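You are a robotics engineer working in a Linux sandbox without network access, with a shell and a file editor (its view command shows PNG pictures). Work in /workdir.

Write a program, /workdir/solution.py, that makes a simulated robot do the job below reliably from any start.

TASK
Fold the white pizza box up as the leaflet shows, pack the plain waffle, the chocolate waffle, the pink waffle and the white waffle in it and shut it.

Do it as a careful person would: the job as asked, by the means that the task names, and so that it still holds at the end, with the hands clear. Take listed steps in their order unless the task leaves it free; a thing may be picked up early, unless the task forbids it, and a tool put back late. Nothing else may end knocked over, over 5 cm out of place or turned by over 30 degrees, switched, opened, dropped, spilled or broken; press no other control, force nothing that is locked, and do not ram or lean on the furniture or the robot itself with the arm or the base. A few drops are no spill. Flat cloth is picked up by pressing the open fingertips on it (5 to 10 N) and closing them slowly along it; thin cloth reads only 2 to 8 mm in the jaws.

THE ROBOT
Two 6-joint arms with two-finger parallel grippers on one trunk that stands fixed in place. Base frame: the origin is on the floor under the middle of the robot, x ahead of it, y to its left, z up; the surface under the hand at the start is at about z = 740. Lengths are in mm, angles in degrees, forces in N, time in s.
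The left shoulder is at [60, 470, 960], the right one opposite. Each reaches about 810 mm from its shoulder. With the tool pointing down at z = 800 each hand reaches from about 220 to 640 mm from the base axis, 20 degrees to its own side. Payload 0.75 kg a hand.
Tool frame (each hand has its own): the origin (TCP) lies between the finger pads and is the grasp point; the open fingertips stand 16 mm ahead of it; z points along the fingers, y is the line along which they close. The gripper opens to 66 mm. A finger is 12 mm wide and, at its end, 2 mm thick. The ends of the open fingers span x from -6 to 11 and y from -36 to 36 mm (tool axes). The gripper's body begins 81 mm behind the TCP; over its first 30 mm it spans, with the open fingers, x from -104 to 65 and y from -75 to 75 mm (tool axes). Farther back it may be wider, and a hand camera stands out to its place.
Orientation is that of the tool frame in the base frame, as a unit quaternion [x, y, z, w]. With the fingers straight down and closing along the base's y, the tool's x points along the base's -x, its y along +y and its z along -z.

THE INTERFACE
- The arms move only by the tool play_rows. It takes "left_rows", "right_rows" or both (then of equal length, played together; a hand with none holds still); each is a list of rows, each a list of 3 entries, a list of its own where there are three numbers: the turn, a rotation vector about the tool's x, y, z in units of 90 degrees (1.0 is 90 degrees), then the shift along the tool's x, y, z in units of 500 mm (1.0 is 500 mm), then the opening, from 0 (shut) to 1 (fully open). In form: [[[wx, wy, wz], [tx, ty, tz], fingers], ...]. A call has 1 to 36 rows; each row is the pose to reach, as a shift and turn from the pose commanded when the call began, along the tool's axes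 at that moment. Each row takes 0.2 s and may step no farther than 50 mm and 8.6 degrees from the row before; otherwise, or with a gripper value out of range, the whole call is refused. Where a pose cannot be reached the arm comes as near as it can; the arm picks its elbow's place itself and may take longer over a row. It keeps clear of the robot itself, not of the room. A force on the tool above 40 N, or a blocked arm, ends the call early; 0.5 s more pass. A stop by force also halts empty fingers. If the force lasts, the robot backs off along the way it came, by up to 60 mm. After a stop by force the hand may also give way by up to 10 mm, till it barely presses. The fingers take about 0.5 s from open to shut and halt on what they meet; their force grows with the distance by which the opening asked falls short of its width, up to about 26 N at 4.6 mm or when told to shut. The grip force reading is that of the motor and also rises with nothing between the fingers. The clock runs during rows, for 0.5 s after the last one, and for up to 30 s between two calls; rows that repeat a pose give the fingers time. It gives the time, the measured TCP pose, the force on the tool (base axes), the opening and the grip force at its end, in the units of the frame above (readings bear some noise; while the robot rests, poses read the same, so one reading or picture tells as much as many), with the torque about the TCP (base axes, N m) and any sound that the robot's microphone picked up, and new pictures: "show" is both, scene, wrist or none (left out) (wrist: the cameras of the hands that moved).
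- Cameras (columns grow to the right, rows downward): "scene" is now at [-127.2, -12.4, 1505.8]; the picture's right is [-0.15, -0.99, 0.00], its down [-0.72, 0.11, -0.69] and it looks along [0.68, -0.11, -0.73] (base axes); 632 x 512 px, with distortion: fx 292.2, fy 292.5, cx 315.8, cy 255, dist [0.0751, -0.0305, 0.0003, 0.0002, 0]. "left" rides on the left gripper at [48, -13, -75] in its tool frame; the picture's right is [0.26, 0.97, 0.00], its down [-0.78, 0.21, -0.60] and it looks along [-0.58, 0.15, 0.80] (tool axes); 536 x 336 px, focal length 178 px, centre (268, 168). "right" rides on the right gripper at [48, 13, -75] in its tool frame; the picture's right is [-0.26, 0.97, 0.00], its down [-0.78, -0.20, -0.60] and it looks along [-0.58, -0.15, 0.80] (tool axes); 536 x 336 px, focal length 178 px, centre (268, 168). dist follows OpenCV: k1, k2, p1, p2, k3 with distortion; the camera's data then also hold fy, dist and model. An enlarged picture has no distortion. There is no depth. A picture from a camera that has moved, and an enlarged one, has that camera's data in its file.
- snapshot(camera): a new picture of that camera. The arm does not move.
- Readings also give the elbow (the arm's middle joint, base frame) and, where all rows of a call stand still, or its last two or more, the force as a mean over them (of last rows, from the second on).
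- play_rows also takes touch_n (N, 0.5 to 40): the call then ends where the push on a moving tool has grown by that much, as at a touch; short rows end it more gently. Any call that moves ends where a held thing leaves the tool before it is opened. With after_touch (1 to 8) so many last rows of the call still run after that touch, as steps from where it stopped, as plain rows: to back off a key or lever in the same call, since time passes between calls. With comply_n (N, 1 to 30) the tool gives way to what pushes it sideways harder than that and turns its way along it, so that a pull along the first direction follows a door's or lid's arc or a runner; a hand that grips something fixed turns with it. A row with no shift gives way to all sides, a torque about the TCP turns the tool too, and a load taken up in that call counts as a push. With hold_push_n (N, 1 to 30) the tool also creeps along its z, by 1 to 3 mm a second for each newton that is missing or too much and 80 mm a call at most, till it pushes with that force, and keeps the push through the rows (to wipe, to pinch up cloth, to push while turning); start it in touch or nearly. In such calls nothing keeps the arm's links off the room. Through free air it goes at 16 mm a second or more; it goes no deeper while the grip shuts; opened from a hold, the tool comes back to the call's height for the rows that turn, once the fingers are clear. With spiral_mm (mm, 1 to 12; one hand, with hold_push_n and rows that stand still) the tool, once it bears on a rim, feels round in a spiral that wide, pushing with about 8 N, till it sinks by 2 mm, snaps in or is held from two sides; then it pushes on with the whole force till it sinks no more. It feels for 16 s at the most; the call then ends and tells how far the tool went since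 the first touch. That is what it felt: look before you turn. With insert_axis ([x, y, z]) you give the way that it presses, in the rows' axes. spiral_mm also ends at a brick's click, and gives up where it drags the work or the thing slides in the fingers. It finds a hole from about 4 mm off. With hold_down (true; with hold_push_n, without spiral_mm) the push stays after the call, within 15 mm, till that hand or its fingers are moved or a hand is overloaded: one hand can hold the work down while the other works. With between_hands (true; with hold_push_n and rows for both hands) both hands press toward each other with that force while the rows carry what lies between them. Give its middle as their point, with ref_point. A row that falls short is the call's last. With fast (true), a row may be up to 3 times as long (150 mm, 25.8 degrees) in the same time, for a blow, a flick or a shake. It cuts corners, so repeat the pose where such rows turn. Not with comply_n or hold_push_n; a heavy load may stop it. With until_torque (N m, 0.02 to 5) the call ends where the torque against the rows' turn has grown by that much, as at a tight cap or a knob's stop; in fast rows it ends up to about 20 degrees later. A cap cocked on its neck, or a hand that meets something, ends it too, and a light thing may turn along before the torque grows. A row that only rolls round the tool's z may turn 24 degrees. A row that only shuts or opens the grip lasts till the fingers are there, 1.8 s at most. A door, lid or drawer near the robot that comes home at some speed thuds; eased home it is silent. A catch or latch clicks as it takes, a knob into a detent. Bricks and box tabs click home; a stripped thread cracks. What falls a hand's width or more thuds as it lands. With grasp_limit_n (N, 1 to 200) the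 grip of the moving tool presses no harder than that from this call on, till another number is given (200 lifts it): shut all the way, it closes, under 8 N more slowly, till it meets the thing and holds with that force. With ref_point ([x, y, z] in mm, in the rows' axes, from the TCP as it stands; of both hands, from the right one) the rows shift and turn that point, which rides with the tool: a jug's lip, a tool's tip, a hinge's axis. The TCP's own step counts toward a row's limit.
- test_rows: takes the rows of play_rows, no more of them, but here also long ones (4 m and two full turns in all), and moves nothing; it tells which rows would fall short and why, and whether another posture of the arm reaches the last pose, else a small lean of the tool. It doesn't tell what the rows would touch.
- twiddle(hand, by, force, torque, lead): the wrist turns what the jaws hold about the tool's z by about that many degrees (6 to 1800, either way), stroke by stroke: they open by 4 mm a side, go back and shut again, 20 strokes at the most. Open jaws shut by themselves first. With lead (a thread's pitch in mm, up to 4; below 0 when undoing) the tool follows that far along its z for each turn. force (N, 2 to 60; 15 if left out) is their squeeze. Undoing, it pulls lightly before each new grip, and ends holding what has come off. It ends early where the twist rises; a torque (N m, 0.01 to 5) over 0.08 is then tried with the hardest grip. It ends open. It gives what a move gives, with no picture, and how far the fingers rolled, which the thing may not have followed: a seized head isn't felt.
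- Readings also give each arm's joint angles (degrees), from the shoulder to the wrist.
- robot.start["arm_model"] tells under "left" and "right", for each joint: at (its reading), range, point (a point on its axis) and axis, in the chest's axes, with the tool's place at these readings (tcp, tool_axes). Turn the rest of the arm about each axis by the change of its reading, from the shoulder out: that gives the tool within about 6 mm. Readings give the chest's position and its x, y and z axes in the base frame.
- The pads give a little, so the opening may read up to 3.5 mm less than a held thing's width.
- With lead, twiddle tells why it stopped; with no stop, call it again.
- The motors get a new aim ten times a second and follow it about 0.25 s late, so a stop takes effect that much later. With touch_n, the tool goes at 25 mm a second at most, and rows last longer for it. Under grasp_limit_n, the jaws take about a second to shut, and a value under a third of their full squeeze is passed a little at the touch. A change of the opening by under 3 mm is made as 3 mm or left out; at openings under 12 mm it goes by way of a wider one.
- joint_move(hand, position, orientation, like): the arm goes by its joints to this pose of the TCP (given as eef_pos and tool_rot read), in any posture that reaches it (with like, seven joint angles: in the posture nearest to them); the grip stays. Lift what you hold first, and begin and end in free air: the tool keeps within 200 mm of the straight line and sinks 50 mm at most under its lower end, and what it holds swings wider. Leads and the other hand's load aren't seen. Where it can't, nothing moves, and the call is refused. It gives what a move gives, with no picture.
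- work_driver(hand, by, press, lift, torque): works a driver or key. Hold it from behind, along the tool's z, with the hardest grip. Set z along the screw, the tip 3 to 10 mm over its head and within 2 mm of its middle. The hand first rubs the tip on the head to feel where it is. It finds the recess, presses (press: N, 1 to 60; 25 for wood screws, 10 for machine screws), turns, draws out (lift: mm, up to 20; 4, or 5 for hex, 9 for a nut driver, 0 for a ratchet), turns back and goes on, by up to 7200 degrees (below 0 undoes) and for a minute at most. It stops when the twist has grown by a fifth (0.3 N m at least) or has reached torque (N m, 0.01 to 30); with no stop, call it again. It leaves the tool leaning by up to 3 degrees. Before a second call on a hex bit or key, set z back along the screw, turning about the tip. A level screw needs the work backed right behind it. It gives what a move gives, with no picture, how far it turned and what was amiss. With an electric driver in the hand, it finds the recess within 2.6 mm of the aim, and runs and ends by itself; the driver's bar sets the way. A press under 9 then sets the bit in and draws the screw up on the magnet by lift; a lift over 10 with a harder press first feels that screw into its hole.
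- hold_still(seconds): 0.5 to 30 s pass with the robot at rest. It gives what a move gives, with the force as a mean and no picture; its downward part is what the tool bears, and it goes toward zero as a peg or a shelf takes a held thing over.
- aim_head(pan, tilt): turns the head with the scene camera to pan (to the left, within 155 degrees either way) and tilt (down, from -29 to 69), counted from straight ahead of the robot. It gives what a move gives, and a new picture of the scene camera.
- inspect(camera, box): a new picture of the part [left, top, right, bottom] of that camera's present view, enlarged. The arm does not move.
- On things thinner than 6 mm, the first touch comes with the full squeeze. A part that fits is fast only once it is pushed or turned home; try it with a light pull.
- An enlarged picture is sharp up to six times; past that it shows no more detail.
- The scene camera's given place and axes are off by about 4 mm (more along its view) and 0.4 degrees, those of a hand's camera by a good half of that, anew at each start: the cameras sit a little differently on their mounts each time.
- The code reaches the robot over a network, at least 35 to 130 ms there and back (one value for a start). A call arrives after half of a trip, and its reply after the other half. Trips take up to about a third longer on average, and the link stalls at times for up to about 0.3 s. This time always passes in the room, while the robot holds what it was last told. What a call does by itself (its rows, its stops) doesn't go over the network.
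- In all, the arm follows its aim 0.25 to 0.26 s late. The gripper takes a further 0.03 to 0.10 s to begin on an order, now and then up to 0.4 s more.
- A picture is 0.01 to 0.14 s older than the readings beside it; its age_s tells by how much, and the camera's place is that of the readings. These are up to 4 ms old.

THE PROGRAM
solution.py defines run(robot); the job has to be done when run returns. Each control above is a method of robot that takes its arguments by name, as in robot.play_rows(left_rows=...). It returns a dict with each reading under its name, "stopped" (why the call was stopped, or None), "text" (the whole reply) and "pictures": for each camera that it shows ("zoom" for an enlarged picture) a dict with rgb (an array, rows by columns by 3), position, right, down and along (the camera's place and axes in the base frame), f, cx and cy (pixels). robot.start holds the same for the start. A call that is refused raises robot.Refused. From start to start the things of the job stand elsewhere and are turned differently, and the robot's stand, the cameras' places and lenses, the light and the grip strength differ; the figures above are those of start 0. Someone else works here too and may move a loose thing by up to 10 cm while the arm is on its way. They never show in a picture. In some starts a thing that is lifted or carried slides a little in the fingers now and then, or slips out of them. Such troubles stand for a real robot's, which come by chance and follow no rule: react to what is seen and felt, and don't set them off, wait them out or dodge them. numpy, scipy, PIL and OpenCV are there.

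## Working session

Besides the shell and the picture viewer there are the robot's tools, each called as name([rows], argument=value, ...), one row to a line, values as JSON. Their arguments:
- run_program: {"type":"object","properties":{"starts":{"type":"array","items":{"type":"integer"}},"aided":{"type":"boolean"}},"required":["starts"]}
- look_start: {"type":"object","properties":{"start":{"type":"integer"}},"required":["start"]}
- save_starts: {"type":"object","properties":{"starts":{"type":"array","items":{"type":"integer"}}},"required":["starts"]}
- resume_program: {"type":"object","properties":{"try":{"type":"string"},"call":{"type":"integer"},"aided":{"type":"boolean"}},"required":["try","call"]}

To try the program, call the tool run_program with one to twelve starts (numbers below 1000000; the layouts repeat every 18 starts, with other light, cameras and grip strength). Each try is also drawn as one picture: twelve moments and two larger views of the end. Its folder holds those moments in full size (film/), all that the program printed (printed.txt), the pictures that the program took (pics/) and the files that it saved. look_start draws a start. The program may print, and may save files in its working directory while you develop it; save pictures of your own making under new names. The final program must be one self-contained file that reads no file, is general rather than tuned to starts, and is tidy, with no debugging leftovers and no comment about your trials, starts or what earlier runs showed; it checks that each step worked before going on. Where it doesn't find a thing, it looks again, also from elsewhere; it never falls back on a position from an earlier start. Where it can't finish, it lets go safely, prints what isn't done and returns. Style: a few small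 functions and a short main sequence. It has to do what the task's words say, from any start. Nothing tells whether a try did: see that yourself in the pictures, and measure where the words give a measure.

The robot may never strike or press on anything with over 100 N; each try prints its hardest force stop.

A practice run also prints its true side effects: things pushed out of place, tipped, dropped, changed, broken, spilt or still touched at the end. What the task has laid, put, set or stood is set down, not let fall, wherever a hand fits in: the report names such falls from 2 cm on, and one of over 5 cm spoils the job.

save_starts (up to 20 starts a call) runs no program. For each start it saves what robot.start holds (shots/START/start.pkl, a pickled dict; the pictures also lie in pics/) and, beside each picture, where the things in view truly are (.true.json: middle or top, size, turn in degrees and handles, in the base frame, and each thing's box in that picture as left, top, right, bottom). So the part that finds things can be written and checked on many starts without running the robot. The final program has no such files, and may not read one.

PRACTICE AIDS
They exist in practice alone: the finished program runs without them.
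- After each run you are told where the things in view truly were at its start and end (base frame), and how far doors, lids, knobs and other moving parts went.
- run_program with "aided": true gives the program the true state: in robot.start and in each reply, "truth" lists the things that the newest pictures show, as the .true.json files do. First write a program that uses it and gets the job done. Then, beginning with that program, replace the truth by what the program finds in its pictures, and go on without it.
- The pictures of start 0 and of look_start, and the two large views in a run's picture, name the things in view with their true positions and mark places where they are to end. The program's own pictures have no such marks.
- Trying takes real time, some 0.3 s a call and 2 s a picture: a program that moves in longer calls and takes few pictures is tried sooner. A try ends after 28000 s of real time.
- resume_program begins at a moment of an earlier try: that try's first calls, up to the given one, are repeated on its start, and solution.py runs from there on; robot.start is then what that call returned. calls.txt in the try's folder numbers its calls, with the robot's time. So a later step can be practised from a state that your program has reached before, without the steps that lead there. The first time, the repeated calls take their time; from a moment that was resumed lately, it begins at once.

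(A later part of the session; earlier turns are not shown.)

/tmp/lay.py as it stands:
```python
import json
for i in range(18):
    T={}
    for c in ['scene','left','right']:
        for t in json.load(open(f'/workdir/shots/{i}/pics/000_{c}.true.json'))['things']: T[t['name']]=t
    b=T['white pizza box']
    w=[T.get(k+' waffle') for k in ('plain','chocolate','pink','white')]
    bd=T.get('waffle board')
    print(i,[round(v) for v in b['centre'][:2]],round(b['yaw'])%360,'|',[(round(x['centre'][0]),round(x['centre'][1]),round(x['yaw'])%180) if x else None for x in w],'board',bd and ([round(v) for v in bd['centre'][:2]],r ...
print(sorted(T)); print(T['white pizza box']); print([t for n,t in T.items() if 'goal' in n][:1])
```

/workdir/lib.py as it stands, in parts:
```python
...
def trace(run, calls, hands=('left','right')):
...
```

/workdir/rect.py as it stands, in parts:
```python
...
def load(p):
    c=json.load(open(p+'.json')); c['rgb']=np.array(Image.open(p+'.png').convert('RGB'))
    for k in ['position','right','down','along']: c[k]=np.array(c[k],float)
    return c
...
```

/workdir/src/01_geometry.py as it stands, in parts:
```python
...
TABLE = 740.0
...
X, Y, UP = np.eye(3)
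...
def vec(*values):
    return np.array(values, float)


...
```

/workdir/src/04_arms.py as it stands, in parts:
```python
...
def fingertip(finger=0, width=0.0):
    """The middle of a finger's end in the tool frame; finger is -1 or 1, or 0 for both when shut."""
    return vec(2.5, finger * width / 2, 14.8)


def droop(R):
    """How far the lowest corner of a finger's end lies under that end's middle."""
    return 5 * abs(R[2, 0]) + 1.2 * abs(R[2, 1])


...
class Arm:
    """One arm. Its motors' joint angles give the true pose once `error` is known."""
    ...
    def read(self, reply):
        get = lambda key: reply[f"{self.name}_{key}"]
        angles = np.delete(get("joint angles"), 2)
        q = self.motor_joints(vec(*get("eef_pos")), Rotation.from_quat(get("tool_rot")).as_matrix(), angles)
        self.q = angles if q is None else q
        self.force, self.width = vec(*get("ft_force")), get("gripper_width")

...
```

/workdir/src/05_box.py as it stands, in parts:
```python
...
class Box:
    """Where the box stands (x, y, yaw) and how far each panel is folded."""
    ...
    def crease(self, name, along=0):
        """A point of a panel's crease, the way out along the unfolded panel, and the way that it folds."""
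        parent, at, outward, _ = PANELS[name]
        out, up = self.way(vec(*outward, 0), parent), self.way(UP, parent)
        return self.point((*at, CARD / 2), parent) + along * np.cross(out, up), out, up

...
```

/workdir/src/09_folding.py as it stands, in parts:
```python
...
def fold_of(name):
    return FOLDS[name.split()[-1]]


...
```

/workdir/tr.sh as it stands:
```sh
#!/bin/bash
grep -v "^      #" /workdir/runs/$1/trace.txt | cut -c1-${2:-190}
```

```bash
cd /workdir && cat src/11*.py src/12*.py dev/wrap.py
```

```text
# ---------------------------------------------------------------- finding and packing the waffles

WAFFLE = vec(76, 52, 21)
BOARD = TABLE + 10
KINDS = ("plain", "chocolate", "pink", "white")
BERTHS = [(44, 38), (-44, 38), (44, -26), (-44, -26)]


def grid_pattern(yaw, cell):
    """A waffle's top from above: its ribs count for it and its pockets against it."""
    span = np.arange(-46, 46 + cell / 2, cell)
    u, v, _ = np.moveaxis(np.stack(np.broadcast_arrays(span[:, None], span, 0), -1) @ turn(UP, yaw), -1, 0)
    top = (np.abs(u) < 37) & (np.abs(v) < 25)
    pattern = -np.clip(3 * np.minimum(np.cos(2 * np.pi * u / 14.3), np.cos(2 * np.pi * v / 15.8)) + 0.8, -1, 1)
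    return ((pattern - pattern[top].mean()) * top).astype(np.float32)


def kind_of(colour):
    red, green, blue = colour
    if red < 0.4:
        return "chocolate"
    return "plain" if blue < 0.6 * green else "pink" if green < 0.8 * red else "white"


def waffles_in(view, middle, reach, z, cell=2.0, yaws=np.arange(0, 180, 4)):
    """The waffles whose tops lie at height z within reach of a point: (match, pose, colour), the best first."""
    xs, ys = (np.arange(c - r - 46, c + r + 46 + cell / 2, cell) for c, r in zip(middle, reach))
    rgb = view.from_above(xs, ys, z).astype(np.float32)
    light = np.log(rgb.sum(2) + 20)
    light -= cv2.GaussianBlur(light, (0, 0), 7 / cell)
    light /= np.sqrt(cv2.GaussianBlur(light ** 2, (0, 0), 7 / cell) + 0.08 ** 2)
    patterns = [grid_pattern(yaw, cell) for yaw in yaws]
    scores = np.array([cv2.matchTemplate(light, each / np.abs(each).sum(), cv2.TM_CCORR) for each in patterns])
    best, half, found = scores.max(0), len(patterns[0]) // 2, []
    while len(found) < len(KINDS) and best.max() > 0.25:
        row, column = np.unravel_index(best.argmax(), best.shape)
        k = scores[:, row, column].argmax()
        ribs = rgb[row:row + 2 * half + 1, column:column + 2 * half + 1][patterns[k] > 0.3]
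        found.append((best.max(), vec(xs[row + half], ys[column + half], yaws[k]), np.median(ribs, 0)))
        cv2.circle(best, (int(column), int(row)), int(45 / cell), 0, -1)
    return found


def find_waffles(rig):
    """The poses of the waffles, in the order of the task."""
    park(rig)
    for viewpoint in [None] + VIEWPOINTS[::-1]:
        if viewpoint:
            rig.face(*viewpoint)
        view = rig.zoom([(x, y, BOARD) for x in (220, 820) for y in (-430, 30)], 0)
        found = [each for each in waffles_in(view, (520, -200), (300, 230), BOARD + 17) if each[0] > 0.55]
        if len(found) == len(KINDS):
            break
    return [pose for _, pose, _ in sorted(found, key=lambda each: KINDS.index(kind_of(each[2] / rig.white)))]


def sight_waffle(rig, arm, pose, tops, least):
    """The waffle's pose and the height of its top as the hand's camera sees them, or None if it is not there."""
    view = rig.glance(arm)
    seen = [(*found[:2], z) for z in tops for found in waffles_in(view, pose[:2], (7, 7), z, 1.0, pose[2] + np.arange(-8, 9))[:1]]
    match, pose, z = max(seen, key=lambda each: each[0], default=(0, None, None))
    return (pose, z) if match > least else None


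def over_waffle(pose, top, hand):
    """The pose in which a hand, turned so against the waffle, has its fingertips halfway down the waffle's sides."""
    R = turn(UP, pose[2]) @ hand
    return vec(*pose[:2], top - 11) - R @ fingertip(), R


def plan_packing(arm, box, pose, berth):
    """How the hand is to be turned against the waffle, and the pose and the top that the waffle is to get."""
    card, goal = box.rims(), box.point((*berth, CARD + WAFFLE[2] + 1.5))

    def cost(hand, flip):
        pick, put = over_waffle(pose, BOARD + WAFFLE[2], hand), over_waffle(vec(*goal[:2], box.pose[2] + flip), goal[2], hand)
        outward = max(0, -put[1][:, 2] @ box.way(Y) * np.sign(berth[1]))
        return (awkwardness(arm, [pick, (pick[0] + 35 * UP, pick[1])]) + awkwardness(arm, [put], card) + 200 * abs(hand[1, 2])
                + 50 * abs(hand[0, 2]) + 300 * outward + 10 * (pick[1][1, 0] > 0))
    hands = [turn(X, tilt) @ turn(Y, lean) @ attitude(-UP, finger * Y)
             for tilt, lean, finger in product(range(-16, 17, 4), range(-20, 21, 10), (-1, 1))]
    hand, flip = easiest(product(hands, (0, 180)), cost)
    return hand, vec(*goal[:2], box.pose[2] + flip), goal[2]


def pack_one(rig, box, pose, berth):
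    """Carries a waffle to a berth in the box, with a grip too light to dent it."""
    arm = rig.right
    hand, goal, top = plan_packing(arm, box, pose, berth)
    p, R = over_waffle(pose, BOARD + WAFFLE[2], hand)
    rig.jump(arm, arm.above(p, R, 90, 0), R)
    rig.move(arm, (None, None, OPEN), (p + 35 * UP,), (), (), pace=10)
    seen = sight_waffle(rig, arm, pose, (BOARD + WAFFLE[2], TABLE + WAFFLE[2]), 0.7)
    if seen is None:
        raise Trouble("the waffle is not where it was seen")
    p, R = over_waffle(*seen, hand)
    rig.move(arm, (p + 22 * UP, R), (p + 3 * UP,), pace=6)
    rig.move(arm, (p,), (), pace=2)
    rig.grip(arm, 0, 3.5)
    rig.call("hold_still", seconds=1)
    if not 42 < arm.width < 58:
        raise Trouble("the waffle is not between the fingers")
    put, level = over_waffle(goal, top, hand)
    rig.move(arm, (p + 6 * UP,), (arm.above(p, R, put[2] + 62 - p[2], 0),), (put + 62 * UP, level), (), pace=15)
    seen = sight_waffle(rig, arm, goal, [top + 62], 0.45)
    if seen is not None:
        put[:2] -= (seen[0] - goal)[:2]
    rig.move(arm, (put + 62 * UP,), (put + 4 * UP,), pace=8)
    rig.move(arm, (put,), (), pace=2)
    rig.grip(arm, 58)
    rig.move(arm, (put + 15 * UP,), pace=5)
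    rise(rig, arm)


def pack(rig, box):
    waffles = []

    def where(pose):
        return (box.frame()[0].T @ vec(*(pose - box.pose)[:2], 0))[:2]

    def outside():
        return [pose for pose in waffles if (np.abs(where(pose)) > (85, 60)).any()]

    def packed():
        waffles[:] = find_waffles(rig)
        return len(waffles) == len(KINDS) and not outside()

    def next_one(_):
        berth = max(BERTHS, key=lambda berth: min([60] + [np.linalg.norm(where(pose) - berth) + 10 for pose in waffles]))
        for pose in outside()[:1]:
            pack_one(rig, box, pose, berth)
    achieve(rig, box, "pack all the waffles", packed, next_one, tries=10)


# ---------------------------------------------------------------- the job

NEAR, FAR = 435, 385    # how far ahead the box stands for work on its near and on its far half
PACKING = vec(370, -62, 0)


def lid_is_left(box):
    return box.way(Y)[1] > 0


def station(box, name, clear):
    """Where the arms can best work on a panel, with all the card to the left of y = clear."""
    far = name == "flap" or name.startswith("right" if lid_is_left(box) else "left")
    if not lid_is_left(box):
        return vec(FAR if far else NEAR, max(120, clear + 318), 180)
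    if box.folds["front"] > 80:
        return vec(FAR if far else NEAR, max(PACKING[1], clear + 95), 0)
    return vec(FAR - 30 if far else NEAR - 30, max(20, clear + 197), 0)


def fold_tray(rig, box, clear):
    """The sides, the four ears and the front wall."""
    first, second = sorted(("left", "right"), key=lambda hand: plan_pinch(rig, box, f"{hand} side")[0]
                           + plan_sweep(rig, box, f"{hand} side")[0])
    lift(rig, box, f"{first} side")
    fold_in(rig, box, f"{first} side")
    bring(rig, box, station(box, second, clear))
    lift(rig, box, f"{second} side")
    fold_in(rig, box, f"{second} side")
    for hand in second, first:
        bring(rig, box, station(box, hand, clear))
        fold_in(rig, box, f"{hand} front ear")
        fold_in(rig, box, f"{hand} back ear")
    bring(rig, box, station(box, "front", clear) - 15 * X)
    lock_front(rig, box)


def fold_lid(rig, box, clear):
    """The back wall with the lid, then the wings and the flap, whose creases are broken while the lid still lies flat."""
    far, near = ("right wing", "left wing") if lid_is_left(box) else ("left wing", "right wing")
    for name in far, "flap", near:
        bring(rig, box, station(box, name, clear))
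        lift(rig, box, name)
    raise_lid(rig, box)
    for name in near, far, "flap":
        bring(rig, box, station(box, name, clear))
        fold_in(rig, box, name)


def turn_to_waffles(rig, box, clear):
    """Stands the box beside the waffles with its lid away from them."""
    if not lid_is_left(box):
        for goal in vec(345, 110, 270), vec(345, 70, 0):
            bring(rig, box, goal)
    bring(rig, box, vec(PACKING[0], max(PACKING[1], clear + 95), 0))


def run(robot):
    rig, undone = Rig(robot), ["folding the tray", "folding the lid", "packing the waffles", "shutting the box"]
    try:
        box = set_up(rig)
        clear = max([pose[1] + 68 for pose in find_waffles(rig) if pose[0] < 570], default=-np.inf)
        fold_tray(rig, box, clear)
        undone.pop(0)
        fold_lid(rig, box, clear)
        undone.pop(0)
        turn_to_waffles(rig, box, clear)
        pack(rig, box)
        undone.pop(0)
        shut(rig, box)
    except Trouble as trouble:
        let_go(rig)
        print(f"Stopped: {trouble}. Not done: {', '.join(undone)}.")


# ======== DEBUG WRAPPER
import pickle, sys, traceback, time
np.set_printoptions(precision=1, suppress=True, linewidth=220)
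TR = open('trace.txt', 'w'); D = dict(calls=0, t=0, depth=0, stage=0, reply={}, skip=None, known={}); NUM = []
def say(*a, out=False):
    print(*a, file=TR, flush=True)
    if out: print(*a)
NAMES = {'front wall': 'front', 'wall top': 'ledge', 'inner wall': 'liner', 'back wall': 'back', 'right lid wing': 'right wing', 'left lid wing': 'left wing', 'lid flap': 'flap'}
def short(k): return ''.join(w[0] for w in k.split()) if ' ' in k else k
def folded(folds, least=1.5): return ' '.join(f"{short(k)}={v:.0f}" for k, v in folds.items() if abs(v) > least)
def true_state(r):
    T = {t['name'].replace('white pizza box', '').strip(): t for t in r.get('truth', []) if 'pizza' in t['name']}
    return T.get(''), {NAMES.get(k, k): t['now'] for k, t in T.items() if 'now' in t}
_call = Rig.call
def _logged(self, control, **a):
    f = sys._getframe(1); who = []
    while f and len(who) < 2:
        if f.f_code.co_name not in ('play', 'move', 'jump', 'grip', 'zoom', 'glance', '<lambda>', 'w', 'face', '_logged'): who.append(f.f_code.co_name)
        f = f.f_back
    try: r = _call(self, control, **a)
    except Trouble as e:
        say('   REFUSED', control, who, e); raise
    D['calls'] += 1; D['reply'] = r; D['t'] = r.get('t', D['t']); D['who'] = who
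    NUM.append((D['calls'], control, who, {m.name: (m.q, m.error.copy(), m.aim, m.told) for m in self.arms}, {k: v for k, v in r.items() if k not in ('pictures', 'text', 'truth')}))
    b, now = true_state(r) if r.get('pictures') else (None, {})
    changed = ' '.join(f'{short(k)}={v:.0f}' for k, v in now.items() if abs(D['known'].get(k, 0) - v) > 1.5); D['known'].update(now)
    moved = [m for m in self.arms if m.name + '_rows' in a or a.get('hand') == m.name]
    say(f"      #{D['calls']} {D['t']:.0f}s {control[:5]} {'<'.join(who)}", *[f"{m.name[0].upper()} tip{m.tip()} F{m.force.round()} w{m.width}" for m in moved], 'TRUE ' + changed if changed else '')
    if r.get('stopped'): say(f"   STOP #{D['calls']} {who}", r['stopped'][:110])
    for line in r.get('text', '').split('\n'):
        if 'heard' in line or 'out of reach' in line: say(f"   TEXT #{D['calls']} {who}", line[:200])
    return r
Rig.call = _logged
_feasible = feasible
def feasible(o):
    say('    cost', sys._getframe(1).f_code.co_name, sys._getframe(2).f_code.co_name, round(min(o[0], 999)), [c.name if isinstance(c, Arm) else c if np.isscalar(c) else '.' for c in o[1:]])
    return _feasible(o)
_sighting = sighting
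def sighting(rig, box, guesses, shift, yaw):
    seen, share = _sighting(rig, box, guesses, shift, yaw); b, now = true_state(D['reply'])
    off = folded({k: seen.folds[k] - v for k, v in now.items() if k in seen.folds}, 4)
    if b: off = f"{vec(*(seen.pose[:2] - b['centre'][:2]), wrap(seen.pose[2] - b['yaw']))} {off}"
    say(f"  LOOK #{D['calls']} {'wide ' if shift > 50 else ''}{share:.2f} {seen.pose} {folded(seen.folds)} | off {off}")
    return seen, share
_let_go = let_go
def let_go(rig):
    e = sys.exc_info()[1]
    if e: say('  TROUBLE', type(e).__name__, str(e)[:120], '@', '>'.join(f.name for f in traceback.extract_tb(e.__traceback__)[1:] if f.name not in ('<lambda>', 'w'))[:90])
    _let_go(rig)
def save(rig, box, name):
    pickle.dump(dict(pose=box.pose, folds=box.folds, rig={k: getattr(rig, k) for k in ('head_error', 'white', 'clicks')}, scene={k: v for k, v in rig.scene.__dict__.items()},
                     arms=[(a.error, a.told, a.aim, a.mount, a.q, a.width) for a in rig.arms], calls=D['calls'], waffles=D.get('waffles')), open(name, 'wb'))
_achieve = achieve
def achieve(rig, box, goal, done, act, guesses=(), tries=4):
    D['stage'] += 1; n = [0]; t0 = D['t']; k = D['stage']
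    if D['skip'] and D['depth'] == 0:
        if k < D['skip'][0]: return
        S = D['skip'][1]; D['skip'] = None; box.pose, box.folds = S['pose'], S['folds']
    def w(tried):
        n[0] += 1
        if D['depth'] == 1: save(rig, box, f'st{k}_{tried}.pkl')
        say(f"STAGE {k}_{tried} call {D['calls']} t={D['t']:.0f} {goal}")
        if STOP_AT and k >= STOP_AT: raise SystemExit
        act(tried)
    D['depth'] += 1
    try: _achieve(rig, box, goal, done, w, guesses, tries)
    finally:
        D['depth'] -= 1; D['stage'] = k
        if n[0] > 1: D.setdefault('retries', []).append(f'{goal} x{n[0]}')
_find = find_waffles
def find_waffles(rig):
    if D['skip']: return D['waffles']
    found = _find(rig); D.setdefault('waffles', found); say('  WAFFLES', found); return found
_sight = sight_waffle
def sight_waffle(rig, arm, pose, tops, least):
    seen = _sight(rig, arm, pose, tops, least); say('    sight', seen and (seen[0] - pose, seen[1])); return seen
_set_up, _Rig, _run = set_up, Rig, run
def set_up(rig):
    if not D['skip']:
        box = _set_up(rig); D['first'] = box.pose; pickle.dump(box.pose, open('first.pkl', 'wb')); return box
    S = D['skip'][1]; first = pickle.load(open(f'/workdir/runs/{RESUME[0]}/first.pkl', 'rb')); pickle.dump(first, open('first.pkl', 'wb'))
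    rig.__dict__.update(S['rig']); rig.scene.__dict__.update(S['scene']); D['calls'] = S['calls']; D['waffles'] = S['waffles']
    for a, s in zip(rig.arms, S['arms']): a.error, a.told, a.aim, a.mount, a.q, a.width = s
    return Box(first)
def run(robot):
    if RESUME:
        D['skip'] = (int(RESUME[1].split('_')[0]), pickle.load(open(f'/workdir/runs/{RESUME[0]}/st{RESUME[1]}.pkl', 'rb')))
        class Stand:
            start = pickle.load(open('/workdir/shots/16/start.pkl', 'rb'))
            def __getattr__(self, k): return getattr(robot, k)
        stand = Stand()
    try: _run(stand if RESUME else robot)
    except SystemExit: pass
    finally:
        pickle.dump(NUM, open('num.pkl', 'wb')); say(f"END t={D['t']:.0f} calls={D['calls']} retries={D.get('retries')}", out=True)
```

```bash
cd /workdir && ./tr.sh 052_start7 150 | head -70; grep -n "pinch_up" runs/052_start7/trace.txt | cut -c1-150 | head -60
```

```text
  LOOK #5 0.95 [451.7   2.2 343.6]  | off [-3.3 -8.8 -0.4] 
  LOOK #25 0.95 [451.8   2.2 343.6]  | off [-3.2 -8.8 -0.4] 
  LOOK #45 0.95 [451.8   2.2 343.6]  | off [-3.2 -8.8 -0.4] 
  WAFFLES [array([ 312., -270.,   72.]), array([ 392., -298.,   68.]), array([ 472., -326.,   72.]), array([ 552., -354.,   68.])]
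STAGE 1_0 call 46 t=55 get the left side off the table
    cost pinch_up <lambda> 26 ['right', -30, -20, 1]
  LOOK #61 0.95 [457.5   1.6 343.8]  | off [-3.5 -9.4 -0.2] 
STAGE 1_1 call 61 t=88 get the left side off the table
    cost pinch_up <lambda> 27 ['right', -55, -15, 1]
  LOOK #77 0.95 [458.3   3.  344.8]  | off [-2.7 -9.  -0.2] 
STAGE 1_2 call 77 t=115 get the left side off the table
    cost pinch_up <lambda> 27 ['right', -55, -15, 1]
  LOOK #91 0.95 [462.5   2.7 344.6]  | off [-3.5 -9.3 -0.4] 
STAGE 1_3 call 91 t=140 get the left side off the table
    cost pinch_up <lambda> 29 ['right', -55, -15, 1]
   STOP #101 ['pinch_up', 'achieve'] stopped in row 10 (right hand): the held thing left the tool; the commanded pose is now the measured one
  TROUBLE Slip stopped in row 10 (right hand): the held thing left the tool; the commanded pose is now the measured one @ pinch_up>move>play>check
  LOOK #108 0.94 [463.4   3.1 344.8] ls=14 | off [-2.6 -8.9 -0.2] 
STAGE 2_0 call 108 t=166 fold the left side
    cost sweep <lambda> 14 ['left', '.', '.']
  LOOK #132 0.83 [462.9   1.7 344.7] ls=87 | off [-3.1 -9.3 -0.3] 
STAGE 3_0 call 132 t=218 move the box
    cost easiest tow 0 ['left', 'left side', 0, 0, -1]
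  LOOK #141 0.81 [354.2  20.  359.7] ls=88 | off [-2.8 -9.  -0.3] 
STAGE 4_0 call 141 t=236 get the right side off the table
    cost pinch_up <lambda> 29 ['left', -55, -10, 1]
  LOOK #157 0.79 [351.3  20.4 360.2] rs=6 ls=87 | off [-2.7 -8.6  0.2] 
STAGE 4_1 call 157 t=264 get the right side off the table
    cost pinch_up <lambda> 27 ['left', -55, -10, 1]
   STOP #169 ['pinch_up', 'achieve'] stopped in row 6 (left hand): the held thing left the tool; the commanded pose is now the measured one
  TROUBLE Slip stopped in row 6 (left hand): the held thing left the tool; the commanded pose is now the measured one @ pinch_up>move>play>check
  LOOK #176 0.78 [346.3  20.9 360.6] rs=24 ls=87 | off [-2.7 -9.1 -0.4] 
STAGE 5_0 call 176 t=294 fold the right side
    cost sweep <lambda> 20 ['left', '.', '.']
  LOOK #200 0.70 [345.9  20.4 360.8] rs=92 ls=87 | off [-3.1 -8.6 -0.2] 
STAGE 7_0 call 200 t=348 fold the right front ear
    cost sweep <lambda> 34 ['right', '.', '.']
  LOOK #226 0.68 [345.2  21.7 360.9] rs=96 rfe=90 ls=87 | off [-2.8 -9.3 -0.1] 
STAGE 8_0 call 226 t=392 fold the right back ear
    cost sweep <lambda> 23 ['left', '.', '.']
  LOOK #252 0.74 [345.6  21.6 360.8] rs=87 rfe=90 rbe=86 ls=87 | off [-2.4 -8.4 -0.2] 
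STAGE 9_0 call 252 t=436 move the box
    cost easiest tow 0 ['left', 'left side', 0, 0, -1]
  LOOK #261 0.83 [404.6  19.9 359.8] rs=84 rfe=90 rbe=87 ls=87 | off [-2.4 -9.1 -0.2] 
STAGE 10_0 call 261 t=453 fold the left front ear
    cost sweep <lambda> 44 ['right', '.', '.']
   STOP #276 ['carry', 'sweep'] stopped in row 3 (right hand): the force on the tool passed its limit at 40 N (the readings are from after the
  TROUBLE Trouble stopped in row 3 (right hand): the force on the tool passed its limit at 40 N (the readings are from after the stop); th @ sweep>car
  LOOK #287 0.18 [408.6  24.7 354.2] rs=84 rfe=95 rbe=87 ls=82 | off [ 20.6 137.7   5.2] 
  LOOK #289 wide 0.23 [410.4  27.6 351.7] rs=88 rfe=97 rbe=45 ls=83 lfe=4 | off [ 22.4 140.6   2.7] 
  LOOK #290 0.17 [410.2  27.4 351.7] rs=88 rfe=97 rbe=48 ls=84 lfe=3 | off [ 22.2 140.4   2.7] 
  LOOK #292 wide 0.19 [414.1  31.8 349.6] rs=94 rfe=89 rbe=87 ls=81 lfe=5 | off [ 26.1 144.8   0.6] 
  LOOK #293 0.16 [411.1  33.8 351.2] rs=89 rfe=90 rbe=87 ls=84 | off [ 23.1 146.8   2.2] 
  LOOK #295 wide 0.21 [395.   23.9 358. ] rs=85 rfe=91 rbe=87 ls=94 lfe=-3 | off [  7.  136.9   9. ] 
  LOOK #296 0.15 [394.9  23.2 358. ] rs=85 rfe=92 rbe=87 ls=94 | off [  6.9 136.2   9. ] 
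  TROUBLE Trouble the box cannot be made out @ fold_tray>fold_in>achieve>achieve>look
END t=507 calls=296 retries=['get the left side off the table x4', 'get the right side off the table x2']
52:    cost pinch_up <lambda> 26 ['right', -30, -20, 1]
53:      #47 64s joint come_down<pinch_up R tip[297.2 -49.  866.2] F[-3. -4.  1.] w66.0 
54:      #48 67s play_ come_down<pinch_up R tip[316.7   9.3 751.1] F[1. 1. 2.] w66.0 
55:      #49 68s play_ come_down<pinch_up R tip[317.7  10.3 745.3] F[ -5. -11.  10.] w66.0 
56:      #50 69s play_ press<pinch_up R tip[317.6   9.9 745.1] F[ 1. -1. 13.] w66.0 
57:      #51 71s play_ pinch_up<achieve R tip[315.7  11.6 744.5] F[-6. -6. 14.] w54.4 
58:      #52 72s play_ pinch_up<achieve R tip[315.7  11.5 744.5] F[-1. -4. 17.] w54.4 
59:      #53 73s play_ press<pinch_up R tip[315.5  11.2 744.5] F[ 1.  1. 20.] w54.1 
60:      #54 74s play_ press<pinch_up R tip[315.5  10.9 744.7] F[ 2.  3. 25.] w54.1 
61:      #55 75s play_ press<pinch_up R tip[315.5  10.7 744.7] F[ 3.  2. 29.] w54.1 
62:      #56 77s play_ pinch_up<achieve R tip[314.7  10.3 746.2] F[-4. -4. 21.] w51.0 
63:      #57 80s play_ pinch_up<achieve R tip[321.5   6.7 760.5] F[-3.  1. 22.] w41.1 
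64:      #58 84s play_ pinch_up<achieve R tip[313.1  12.  756.7] F[ 4.  7. -3.] w65.6 
65:      #59 86s play_ rise<pinch_up R tip[299.1 -34.3 861.7] F[ 4.  6. -1.] w65.6 
70:    cost pinch_up <lambda> 27 ['right', -55, -15, 1]
71:      #62 90s joint come_down<pinch_up R tip[295.8 -74.1 866. ] F[-4. -5.  0.] w65.6 
72:      #63 93s play_ come_down<pinch_up R tip[315.7 -15.9 750.2] F[0. 2. 2.] w65.6 
73:      #64 95s play_ come_down<pinch_up R tip[316.1 -14.  744.3] F[ 0. -1.  6.] w65.6 
74:      #65 96s play_ press<pinch_up R tip[316.2 -14.  744.2] F[ 2.  3. 10.] w65.6 
75:      #66 97s play_ press<pinch_up R tip[316.2 -14.  744.2] F[ 3.  4. 14.] w65.6 
76:      #67 99s play_ pinch_up<achieve R tip[317.7 -14.8 744.1] F[-6. -9. 16.] w57.5 
77:      #68 99s play_ pinch_up<achieve R tip[317.6 -14.9 744.1] F[-0.  1. 17.] w57.5 
78:      #69 100s play_ press<pinch_up R tip[317.6 -14.9 744.1] F[ 1.  0. 17.] w57.5 
79:      #70 102s play_ press<pinch_up R tip[317.6 -15.  744.1] F[ 1.  4. 21.] w57.5 
80:      #71 103s play_ press<pinch_up R tip[317.7 -14.9 744.1] F[ 5.  8. 32.] w57.5 
81:      #72 104s play_ pinch_up<achieve R tip[316.1 -14.8 746.1] F[-5. -4. 31.] w51.3 
82:      #73 107s play_ pinch_up<achieve R tip[323.8 -19.  759.3] F[-3.  2. 26.] w41.5 
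83:      #74 111s play_ pinch_up<achieve R tip[311.3 -12.5 756.4] F[ 4.  7. -3.] w66.0 
84:      #75 113s play_ rise<pinch_up R tip[296.6 -59.5 862. ] F[ 4.  6. -2.] w66.0 
89:    cost pinch_up <lambda> 27 ['right', -55, -15, 1]
90:      #78 117s joint come_down<pinch_up R tip[296.4 -74.7 865.3] F[-2. -4.  0.] w66.0 
91:      #79 120s play_ come_down<pinch_up R tip[317.6 -18.7 751.3] F[1. 2. 3.] w66.0 
92:      #80 122s play_ come_down<pinch_up R tip[316.5 -17.5 745.4] F[ -5. -10.  10.] w66.0 
93:      #81 123s play_ press<pinch_up R tip[316.6 -17.4 745.3] F[-4. -9. 15.] w66.0 
94:      #82 125s play_ pinch_up<achieve R tip[311.6 -15.2 744.4] F[-11. -13.  19.] w55.1 
95:      #83 126s play_ pinch_up<achieve R tip[311.2 -15.5 744.5] F[-2. -4. 20.] w54.7 
96:      #84 127s play_ press<pinch_up R tip[311.3 -15.9 744.7] F[-2. -6. 25.] w54.4 
97:      #85 128s play_ press<pinch_up R tip[311.4 -16.2 744.6] F[-0. -3. 28.] w54.4 
98:      #86 129s play_ pinch_up<achieve R tip[311.  -16.2 745.4] F[-4. -7. 19.] w46.2 
99:      #87 132s play_ pinch_up<achieve R tip[321.4 -19.5 759.5] F[-3. -3. 17.] w41.1 
100:      #88 136s play_ pinch_up<achieve R tip[313.6 -13.4 755.7] F[ 4.  7. -3.] w65.6 
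101:      #89 138s play_ rise<pinch_up R tip[297.2 -61.4 862.4] F[ 3.  6. -3.] w65.6 
106:    cost pinch_up <lambda> 29 ['right', -55, -15, 1]
107:      #92 142s joint come_down<pinch_up R tip[300.4 -74.8 866. ] F[-3. -5.  1.] w65.6 
108:      #93 145s play_ come_down<pinch_up R tip[319.3 -17.9 749.3] F[1. 2. 2.] w65.6 
109:      #94 146s play_ come_down<pinch_up R tip[320.4 -14.8 744.5] F[-4. -8.  6.] w65.6 
110:      #95 147s play_ press<pinch_up R tip[320.6 -14.8 744.5] F[-0. -2. 16.] w65.6 
111:      #96 149s play_ pinch_up<achieve R tip[318.6 -14.  744.1] F[-8. -9. 12.] w54.4 
112:      #97 150s play_ pinch_up<achieve R tip[318.5 -14.1 744.3] F[-1. -2. 15.] w54.1 
113:      #98 151s play_ press<pinch_up R tip[318.3 -14.3 744.2] F[ 1.  1. 19.] w54.1 
114:      #99 152s play_ press<pinch_up R tip[318.4 -14.6 744.1] F[ 2.  2. 27.] w53.7 
115:      #100 154s play_ pinch_up<achieve R tip[319.5 -16.4 745.4] F[-1.  0. 22.] w49.3 
116:      #101 158s play_ pinch_up<achieve R tip[327.4 -19.7 760.2] F[ 2. -0.  4.] w43.2 
117:   STOP #101 ['pinch_up', 'achieve'] stopped in row 10 (right hand): the held thing left the tool; the commanded pose is now the measured one
118:  TROUBLE Slip stopped in row 10 (right hand): the held thing left the tool; the commanded pose is now the measured one @ pinch_up>move>play>check
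167:    cost pinch_up <lambda> 29 ['left', -55, -10, 1]
168:      #142 239s joint come_down<pinch_up L tip[453.3 125.7 867.6] F[-6.  4. -0.] w43.9 
169:      #143 242s play_ come_down<pinch_up L tip[484.7  75.4 748.8] F[-3.  2.  2.] w66.0 
170:      #144 243s play_ come_down<pinch_up L tip[485.4  73.4 743.8] F[-7.  6.  5.] w66.0 
171:      #145 244s play_ press<pinch_up L tip[485.4  73.5 743.5] F[ 3. -3.  8.] w66.0 
```

```bash
cd /workdir && python3 /tmp/lay.py 2>/dev/null | head -40; ls runs | tail -12; df -h /workdir | tail -1
```

```text
0 [429, 166] 183 | [(272, -261, 90), (356, -265, 83), (440, -269, 89), (524, -273, 85)] board ([398, -267], -93)
1 [396, 40] 22 | [(419, -281, 98), (503, -274, 91), (587, -267, 97), (671, -260, 93)] board None
2 [434, 112] 168 | [(590, -260, 96), (506, -265, 89), (423, -270, 95), (339, -275, 91)] board None
3 [423, 181] 170 | [(600, -275, 89), (516, -270, 82), (432, -264, 88), (348, -259, 84)] board ([474, -267], 86)
4 [395, 137] 174 | [(327, -293, 94), (411, -292, 87), (495, -290, 93), (579, -289, 89)] board ([453, -291], -89)
5 [429, 78] 167 | [(567, -317, 101), (484, -329, 94), (401, -340, 100), (318, -352, 96)] board None
6 [438, 133] 164 | [(657, -323, 82), (574, -307, 75), (492, -290, 81), (410, -274, 77)] board None
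7 [455, 11] 344 | [(314, -262, 74), (394, -289, 67), (473, -316, 73), (553, -344, 69)] board ([433, -303], -109)
8 [436, 107] 166 | [(321, -315, 96), (405, -310, 89), (489, -306, 95), (573, -301, 91)] board ([447, -308], -87)
9 [465, 90] 181 | [(400, -301, 97), (484, -296, 90), (568, -290, 96), (651, -284, 92)] board None
10 [384, 179] 175 | [(435, -284, 98), (518, -277, 91), (602, -269, 97), (686, -262, 93)] board None
11 [401, 162] 159 | [(327, -236, 93), (411, -236, 86), (495, -237, 92), (579, -238, 88)] board None
12 [431, 150] 150 | [(631, -280, 90), (547, -275, 83), (463, -270, 89), (379, -265, 85)] board ([505, -273], 87)
13 [462, 124] 141 | [(616, -270, 96), (532, -275, 89), (448, -279, 95), (364, -284, 91)] board ([490, -277], 93)
14 [383, 198] 187 | [(764, -263, 96), (680, -268, 89), (596, -272, 95), (512, -277, 91)] board None
15 [444, 21] 336 | [(582, -276, 94), (498, -277, 87), (414, -278, 93), (330, -280, 89)] board None
16 [408, 100] 178 | [(346, -306, 88), (430, -314, 81), (513, -322, 87), (597, -330, 83)] board ([472, -318], -95)
17 [476, 105] 181 | [(333, -330, 95), (417, -327, 88), (501, -324, 94), (585, -320, 90)] board ([459, -325], -88)
['chocolate waffle', 'pink waffle', 'plain waffle', 'power valve', 'rectifier valve', 'small valve', 'valve block', 'waffle board', 'white pizza box', 'white pizza box inside', 'white pizza box right back ear', 'white waffle']
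{'name': 'white pizza box', 'centre': [476.0, 105.0, 741.0], 'size': [213.0, 158.0, 3.0], 'yaw': -179.0, 'tilt': 0, 'foot_top_z': [740.0, 743.0], 'box': [456, 0, 536, 116]}
[]
048_start16
049_start16
050_start0
050_start1
050_start2
050_start3
050_start4
050_start5
051_start16
052_start0
052_start16
052_start7
/dev/vda        252G  3.2G   78G   4% /
```

```bash
cd /workdir && cat dev/e6.py | head -70; echo ------; cat dev/e7.py | head -70; echo; sed -n '/STAGE 2_0/,/STAGE 3_0/p' runs/052_start7/trace.txt | cut -c1-130
```

```text
def run(robot):
    rig, pose = resume(robot, '009_start16/state.pkl')
    L, Rt = rig.left, rig.right
    try:
        rig.jump(L, vec(400, 90, 790), leaning(-45, 15))
        for w in (66, 33, 10, 0):
            rig.move(L, (None, None, w), (None, None, w), (None, None, w))
            print(L.width)
            rig.call('inspect', camera='left', box=[190, 95, 350, 175])
        R = attitude(vec(0, -1, -0.1), UP)
        rig.jump(L, vec(400, 90, 900), R @ turn(UP, 0)); rig.move(L, (None, None, 66))
        rig.zoom([vec(400 + x, 130 + y, 900) for x in (-60, 60) for y in (-70, 70)], 0)
        rig.jump(L, vec(400, 90, 900), attitude(vec(0, -1, -0.1), -X))
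        rig.zoom([vec(400 + x, 130 + y, 900) for x in (-60, 60) for y in (-70, 70)], 0)
    finally:
        dump(rig)
------


def run(robot):
    rig, pose = resume(robot, '009_start16/state.pkl')
    L, Rt = rig.left, rig.right
    rng = np.random.default_rng(0); D = []
    try:
        for arm, xy, lean, roll in ((L, (320, 320), 0, 0), (Rt, (340, -235), 20, 60)):
            p = vec(*xy, TABLE); R = leaning(bearing(p - arm.shoulder) + (30 if lean else 0), lean, roll); p = p + droop(R) * UP - R @ fingertip()
            rig.jump(arm, p + 60 * UP, R); rig.move(arm, (p + 5 * UP, R, 0), pace=12); rig.move(arm, (p + 1 * UP,), pace=2); rig.glance(arm)
            rig.move(arm, (p - 4 * UP,), pace=2)
            for k in range(24):
                d = vec(*rng.normal(size=2) * 4, -rng.uniform(3, 8))
                if rig.move(arm, (p + d, R @ spin(rng.normal(size=3) * .7)), pace=3): break
                D.append((arm.name, arm.q, arm.told, arm.force, rig.reply[arm.name + '_ft_torque'], arm.pose()[0] - p))
                if k % 8 == 7: rig.glance(arm)
            rig.move(arm, (p + 60 * UP, R)); park(rig, arm)
    finally:
        dump(rig); pickle.dump(D, open('D.pkl', 'wb'))

STAGE 2_0 call 108 t=166 fold the left side
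    cost sweep <lambda> 14 ['left', '.', '.']
      #109 172s joint come_down<sweep R tip[425.8 -80.9 868.9] F[-4. -4.  2.] w57.5 
      #110 176s play_ come_down<sweep R tip[454.7 -26.9 750.2] F[-6. -5.  2.] w0.0 
      #111 177s play_ come_down<sweep R tip[457.  -26.2 745.4] F[-2. -3.  3.] w0.0 
      #112 178s play_ press<sweep R tip[457.  -26.1 744.8] F[ 6.  5. 14.] w0.0 
      #113 179s play_ press<sweep R tip[456.8 -26.4 744.8] F[ 7.  8. 19.] w0.0 
      #114 180s play_ press<sweep R tip[456.6 -26.6 744.8] F[ 5.  6. 22.] w0.0 
      #115 182s joint come_down<sweep L tip[297.3 145.6 866.4] F[-2.  4.  0.] w66.0 
      #116 185s play_ come_down<sweep L tip[320.5  91.2 750.1] F[ 1. -0.  2.] w0.0 
      #117 186s play_ come_down<sweep L tip[321.3  88.4 741.4] F[-2.  4.  2.] w0.0 
      #118 188s play_ carry<sweep L tip[326.2  86.4 760. ] F[-1.  0. -5.] w0.0 
      #119 189s play_ carry<sweep L tip[335.5  81.5 773.3] F[-6.  5. -2.] w0.0 
      #120 190s play_ carry<sweep L tip[357.3  74.3 786.2] F[-7.  5.  3.] w0.0 
      #121 191s play_ carry<sweep L tip[374.5  73.2 784.5] F[-6.  5.  1.] w0.0 
      #122 193s play_ carry<sweep L tip[392.1  71.6 777.4] F[-6.  5.  3.] w0.0 
      #123 194s play_ carry<sweep L tip[401.5  69.2 769.8] F[-8.  7. 10.] w0.0 
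      #124 195s play_ carry<sweep L tip[404.4  68.3 766.3] F[-8.  8. 12.] w0.0 
      #125 196s play_ carry<sweep L tip[405.3  68.2 765.3] F[-6.  7. 12.] w0.0 
      #126 207s hold_ sweep<achieve 
      #127 209s play_ sweep<achieve L tip[350.7  80.4 780. ] F[ 4. -6. -2.] w0.0 
      #128 211s play_ rise<sweep L tip[331.9 126.1 885.9] F[ 4. -5. -2.] w0.0 
      #129 214s play_ rise<sweep R tip[430.1 -70.5 850.7] F[ 7.  5. -1.] w0.0 
      #130 216s joint park<look L tip[293.1 399.3 996.3] F[ 4. -3.  1.] w0.0 
      #131 218s joint park<look R tip[ 292.6 -397.5  996.6] F[4. 2. 2.] w0.0 
      #132 218s inspe sighting<sighting 
  LOOK #132 0.83 [462.9   1.7 344.7] ls=87 | off [-3.1 -9.3 -0.3] 
STAGE 3_0 call 132 t=218 move the box
```

```bash
cd /workdir && cat > pin_an.py <<'EOF'
import sys, pickle, re, numpy as np
src = ''.join(open(f).read() for f in sorted(__import__('glob').glob('/workdir/src/*.py')))
exec(src)
np.set_printoptions(precision=1, suppress=True, linewidth=200)
start = pickle.load(open('/workdir/shots/16/start.pkl', 'rb'))
for run in sys.argv[1:]:
    NUM = pickle.load(open(f'/workdir/runs/{run}/num.pkl', 'rb')); N = {n[0]: n for n in NUM}
    lines = open(f'/workdir/runs/{run}/trace.txt').read().split('\n')
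    arms = {k: Arm(k, start) for k in ('left', 'right')}
    pose = name = None
    for i, l in enumerate(lines):
        m = re.match(r'  LOOK #\d+ \S+ \[(.*?)\] (.*)\|', l)
        if m:
            if name: print('   ->', m.group(2), (vec(*map(float, m.group(1).split())) - pose))
            pose = vec(*map(float, m.group(1).split())); name = None
        m = re.match(r'STAGE (\S+) call (\d+) .* get the (.*) off', l)
        if m:
            name = m.group(3); print(run, m.group(1), name, lines[i + 1].split('<lambda>')[-1]); hand = re.search(r"'(left|right)'", lines[i + 1]).group(1)
            finger = int(lines[i + 1].split(',')[-1].strip(' ]'))
        m = re.match(r'      #(\d+) \d+s play_ (\S+)', l)
        if m and name and 'rise' not in m.group(2) and 'let_go' not in m.group(2):
            _, _, who, A, r = N[int(m.group(1))]; q, e, aim, told = A[hand]; arm = arms[hand]; arm.error = e
            p, R = arm.pose(q); w = r[hand + '_gripper_width']; c, out, up = Box(pose).crease(name)
            tips = [p + R @ fingertip(s * finger, w) - droop(R) * UP for s in (-1, 1)]
            tilt = np.degrees(np.arcsin(finger * R[2, 1]))
            print(f"   {who[0][:6]:6} tilt {tilt:5.1f} w {w:4.1f} inner({(tips[0]-c)@out:5.1f},{tips[0][2]-TABLE:4.1f}) outer({(tips[1]-c)@out - fold_of(name).length:5.1f},{tips[1][2]-TABLE:4.1f}) Fz {r[hand+'_ft_force'][2]:3.0f} T {np.dot(r[hand+'_ft_torque'], np.cross(out, UP)):5.2f} g {r[hand+'_finger_force']:.0f}")
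EOF
python3 pin_an.py 052_start7 052_start16 | grep -v "come_d.*inner(.*, *[6-9]\.\|tilt *-\?0\.. w 6[56].*, *1[0-9]\."
```

```text
052_start7 1_0 left side  26 ['right', -30, -20, 1]
   come_d tilt  -3.4 w 66.0 inner( -8.5, 5.4) outer(  6.8, 1.5) Fz  10 T  0.34 g 0
   press  tilt  -3.2 w 66.0 inner( -8.5, 5.1) outer(  6.9, 1.4) Fz  13 T  0.46 g 0
   pinch_ tilt  -3.0 w 54.4 inner( -0.4, 4.2) outer(  3.4, 1.3) Fz  14 T  0.29 g 1
   pinch_ tilt  -3.1 w 54.4 inner( -0.5, 4.3) outer(  3.3, 1.3) Fz  17 T  0.51 g 0
   press  tilt  -3.1 w 54.1 inner( -0.3, 4.2) outer(  3.3, 1.3) Fz  20 T  0.61 g 0
   press  tilt  -3.0 w 54.1 inner( -0.3, 4.3) outer(  3.2, 1.4) Fz  25 T  0.59 g 0
   press  tilt  -3.1 w 54.1 inner( -0.4, 4.3) outer(  3.2, 1.4) Fz  29 T  0.74 g 0
   pinch_ tilt   0.5 w 51.0 inner(  1.8, 4.3) outer(  2.2, 4.7) Fz  21 T -0.67 g 13
   pinch_ tilt  43.8 w 41.1 inner(  4.9, 4.3) outer(-15.9,32.7) Fz  22 T -0.27 g 0
   ->   [ 5.7 -0.6  0.2]
052_start7 1_1 left side  27 ['right', -55, -15, 1]
   come_d tilt  -2.5 w 65.6 inner( -7.9, 4.4) outer(  7.2, 1.5) Fz   6 T -0.11 g 0
   press  tilt  -2.3 w 65.6 inner( -7.9, 4.2) outer(  7.1, 1.5) Fz  10 T  0.00 g 0
   press  tilt  -2.4 w 65.6 inner( -8.0, 4.3) outer(  7.1, 1.5) Fz  14 T  0.30 g 1
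   pinch_ tilt  -2.6 w 57.5 inner( -5.5, 4.1) outer(  1.4, 1.5) Fz  16 T -0.55 g 8
   pinch_ tilt  -2.6 w 57.5 inner( -5.5, 4.1) outer(  1.4, 1.5) Fz  17 T -0.19 g 8
   press  tilt  -2.6 w 57.5 inner( -5.5, 4.1) outer(  1.4, 1.5) Fz  17 T -0.57 g 8
   press  tilt  -2.7 w 57.5 inner( -5.5, 4.1) outer(  1.5, 1.4) Fz  21 T -0.28 g 8
   press  tilt  -2.7 w 57.5 inner( -5.6, 4.1) outer(  1.4, 1.4) Fz  32 T  0.10 g 8
   pinch_ tilt   1.1 w 51.3 inner( -0.9, 4.3) outer( -0.1, 5.2) Fz  31 T -0.84 g 16
   pinch_ tilt  43.2 w 41.5 inner(  1.0, 3.3) outer(-19.3,31.7) Fz  26 T -0.25 g 0
   ->   [0.8 1.4 1. ]
052_start7 1_2 left side  27 ['right', -55, -15, 1]
   press  tilt  -4.0 w 66.0 inner( -8.0, 6.3) outer(  7.3, 1.6) Fz  15 T  0.53 g 0
   pinch_ tilt  -3.9 w 55.1 inner(  2.8, 4.9) outer(  7.3, 1.2) Fz  19 T  0.58 g 2
   pinch_ tilt  -3.9 w 54.7 inner(  3.3, 5.0) outer(  7.4, 1.3) Fz  20 T  0.71 g 0
   press  tilt  -4.0 w 54.4 inner(  3.3, 5.2) outer(  7.1, 1.5) Fz  25 T  0.68 g 0
   press  tilt  -4.0 w 54.4 inner(  3.1, 5.1) outer(  6.9, 1.3) Fz  28 T  0.85 g 0
   pinch_ tilt  -0.3 w 46.2 inner(  7.5, 4.3) outer(  3.2, 4.0) Fz  19 T -0.56 g 0
   pinch_ tilt  44.8 w 41.1 inner(  5.1, 3.3) outer(-16.2,32.3) Fz  17 T -0.17 g 0
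   ->   [ 4.2 -0.3 -0.2]
052_start7 1_3 left side  29 ['right', -55, -15, 1]
   come_d tilt  -3.0 w 65.6 inner( -6.9, 4.9) outer(  8.1, 1.5) Fz   6 T  0.14 g 0
   press  tilt  -3.3 w 65.6 inner( -7.0, 5.1) outer(  8.0, 1.3) Fz  16 T  0.70 g 0
   pinch_ tilt  -2.8 w 54.4 inner(  0.6, 4.1) outer(  4.5, 1.4) Fz  12 T  0.17 g 1
   pinch_ tilt  -3.2 w 54.1 inner(  0.9, 4.5) outer(  4.4, 1.4) Fz  15 T  0.52 g 0
   press  tilt  -3.1 w 54.1 inner(  1.0, 4.3) outer(  4.5, 1.4) Fz  19 T  0.48 g 0
   press  tilt  -3.1 w 53.7 inner(  1.1, 4.2) outer(  4.2, 1.3) Fz  27 T  0.73 g 0
   pinch_ tilt   0.1 w 49.3 inner(  1.6, 4.0) outer(  0.4, 4.1) Fz  22 T -0.57 g 10
   pinch_ tilt  44.6 w 43.2 inner(  2.4, 3.3) outer(-17.3,33.6) Fz   4 T -0.13 g 0
   -> ls=14  [0.9 0.4 0.2]
052_start7 4_0 right side  29 ['left', -55, -10, 1]
   come_d tilt  -3.1 w 66.0 inner( -8.5, 4.7) outer(  6.9, 1.0) Fz   5 T -0.04 g 0
   press  tilt  -3.0 w 66.0 inner( -8.5, 4.3) outer(  6.9, 0.8) Fz   8 T  0.11 g 0
   press  tilt  -2.8 w 66.0 inner( -8.7, 4.0) outer(  6.8, 0.7) Fz  12 T  0.49 g 0
   pinch_ tilt  -2.7 w 54.7 inner( -5.0, 3.4) outer( -0.8, 0.8) Fz   3 T -0.06 g 0
   pinch_ tilt  -3.4 w 54.1 inner( -4.8, 3.7) outer( -1.3, 0.5) Fz  13 T  0.39 g 0
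   press  tilt  -3.3 w 54.1 inner( -4.6, 3.5) outer( -1.1, 0.3) Fz  18 T  0.42 g 0
   press  tilt  -3.0 w 54.1 inner( -4.9, 2.9) outer( -1.3, 0.1) Fz  24 T  0.55 g 0
   press  tilt  -2.8 w 54.1 inner( -4.8, 2.7) outer( -1.3, 0.0) Fz  28 T -0.02 g 0
   pinch_ tilt   0.6 w 46.2 inner( -0.7, 3.2) outer( -5.0, 3.7) Fz  14 T -0.64 g 9
   pinch_ tilt  44.3 w 41.1 inner( -4.2, 2.5) outer(-25.3,31.2) Fz  24 T -0.16 g 0
   -> rs=6 ls=87  [-2.9  0.4  0.5]
052_start7 4_1 right side  27 ['left', -55, -10, 1]
   come_d tilt  -2.4 w 66.0 inner( -7.9, 3.6) outer(  7.5, 0.9) Fz   5 T  0.01 g 0
   press  tilt  -2.3 w 65.6 inner( -7.5, 3.2) outer(  7.5, 0.6) Fz  13 T  0.09 g 0
   pinch_ tilt  -2.6 w 54.1 inner( -6.2, 3.4) outer( -2.7, 1.0) Fz   1 T -0.11 g 0
   pinch_ tilt  -2.5 w 54.4 inner( -6.3, 3.2) outer( -2.4, 0.8) Fz   9 T -0.13 g 0
   press  tilt  -2.6 w 54.1 inner( -6.2, 3.1) outer( -2.7, 0.6) Fz  15 T -0.57 g 0
   press  tilt  -2.5 w 54.1 inner( -6.4, 3.1) outer( -2.8, 0.7) Fz  22 T -0.44 g 0
   press  tilt  -2.5 w 54.1 inner( -6.5, 2.9) outer( -2.9, 0.5) Fz  28 T -0.66 g 0
   pinch_ tilt   1.6 w 47.9 inner( -3.7, 3.3) outer( -6.3, 4.6) Fz  17 T -0.41 g 4
   pinch_ tilt  44.7 w 45.9 inner( -6.0, 2.7) outer(-23.9,35.0) Fz  29 T -0.41 g 17
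   pinch_ tilt  46.1 w 43.5 inner( -2.2, 8.9) outer(-22.5,40.3) Fz  -0 T -0.11 g 0
   -> rs=24 ls=87  [-5.   0.5  0.4]
052_start16 1_0 right side  0 ['left', 0, 0, -1]
   come_d tilt  -3.0 w 66.0 inner( -6.4, 3.3) outer(  9.0,-0.1) Fz   8 T  0.31 g 0
   press  tilt  -3.0 w 66.0 inner( -6.6, 3.4) outer(  8.8,-0.0) Fz  14 T  0.49 g 0
   pinch_ tilt  -3.0 w 54.7 inner( -3.7, 3.0) outer(  0.4, 0.1) Fz  12 T -0.45 g 1
   pinch_ tilt  -3.2 w 55.1 inner( -4.0, 2.9) outer(  0.5,-0.1) Fz  13 T -0.29 g 2
   press  tilt  -3.3 w 55.1 inner( -4.2, 3.1) outer(  0.3,-0.0) Fz  16 T -0.47 g 2
   press  tilt  -3.3 w 55.1 inner( -4.2, 3.2) outer(  0.3, 0.1) Fz  25 T -0.86 g 2
   press  tilt  -3.3 w 55.1 inner( -4.3, 3.2) outer(  0.2, 0.1) Fz  26 T -0.80 g 2
   pinch_ tilt   0.7 w 49.3 inner( -0.5, 3.3) outer( -1.7, 3.9) Fz  27 T -0.84 g 10
   pinch_ tilt  45.0 w 46.2 inner(  0.3, 3.5) outer(-17.5,36.2) Fz  25 T -0.53 g 10
   pinch_ tilt  45.7 w 43.2 inner( -1.3, 7.8) outer(-21.6,38.7) Fz   0 T -0.16 g 0
   -> rs=20  [ 3.1 -2.2  0.1]
052_start16 4_0 left side  20 ['left', -55, 0, 1]
   come_d tilt  -3.3 w 66.0 inner( -7.5, 3.8) outer(  7.9,-0.0) Fz   4 T  0.04 g 0
   press  tilt  -3.1 w 65.6 inner( -6.8, 3.4) outer(  8.2,-0.2) Fz  13 T  0.32 g 0
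   pinch_ tilt  -3.0 w 54.4 inner( -6.8, 2.6) outer( -3.0,-0.2) Fz  -2 T -0.05 g 0
   pinch_ tilt  -3.3 w 53.7 inner( -6.9, 3.0) outer( -3.8,-0.0) Fz   8 T  0.29 g 0
   press  tilt  -3.3 w 54.1 inner( -7.3, 3.1) outer( -3.8, 0.0) Fz  17 T  0.61 g 0
   press  tilt  -3.2 w 53.7 inner( -7.0, 3.1) outer( -3.9, 0.1) Fz  24 T  0.84 g 0
   press  tilt  -3.2 w 54.1 inner( -7.3, 3.2) outer( -3.8, 0.2) Fz  28 T  0.70 g 0
   pinch_ tilt   0.4 w 49.0 inner( -5.5, 2.9) outer( -7.0, 3.2) Fz  14 T -0.50 g 8
   pinch_ tilt  44.7 w 46.6 inner( -7.1, 3.7) outer(-24.5,36.5) Fz  28 T -0.53 g 10
   pinch_ tilt  46.0 w 43.5 inner( -4.0, 6.6) outer(-24.3,37.9) Fz  -3 T -0.14 g 0
   -> rs=89 ls=19  [-5.  -2.4  2.9]
```

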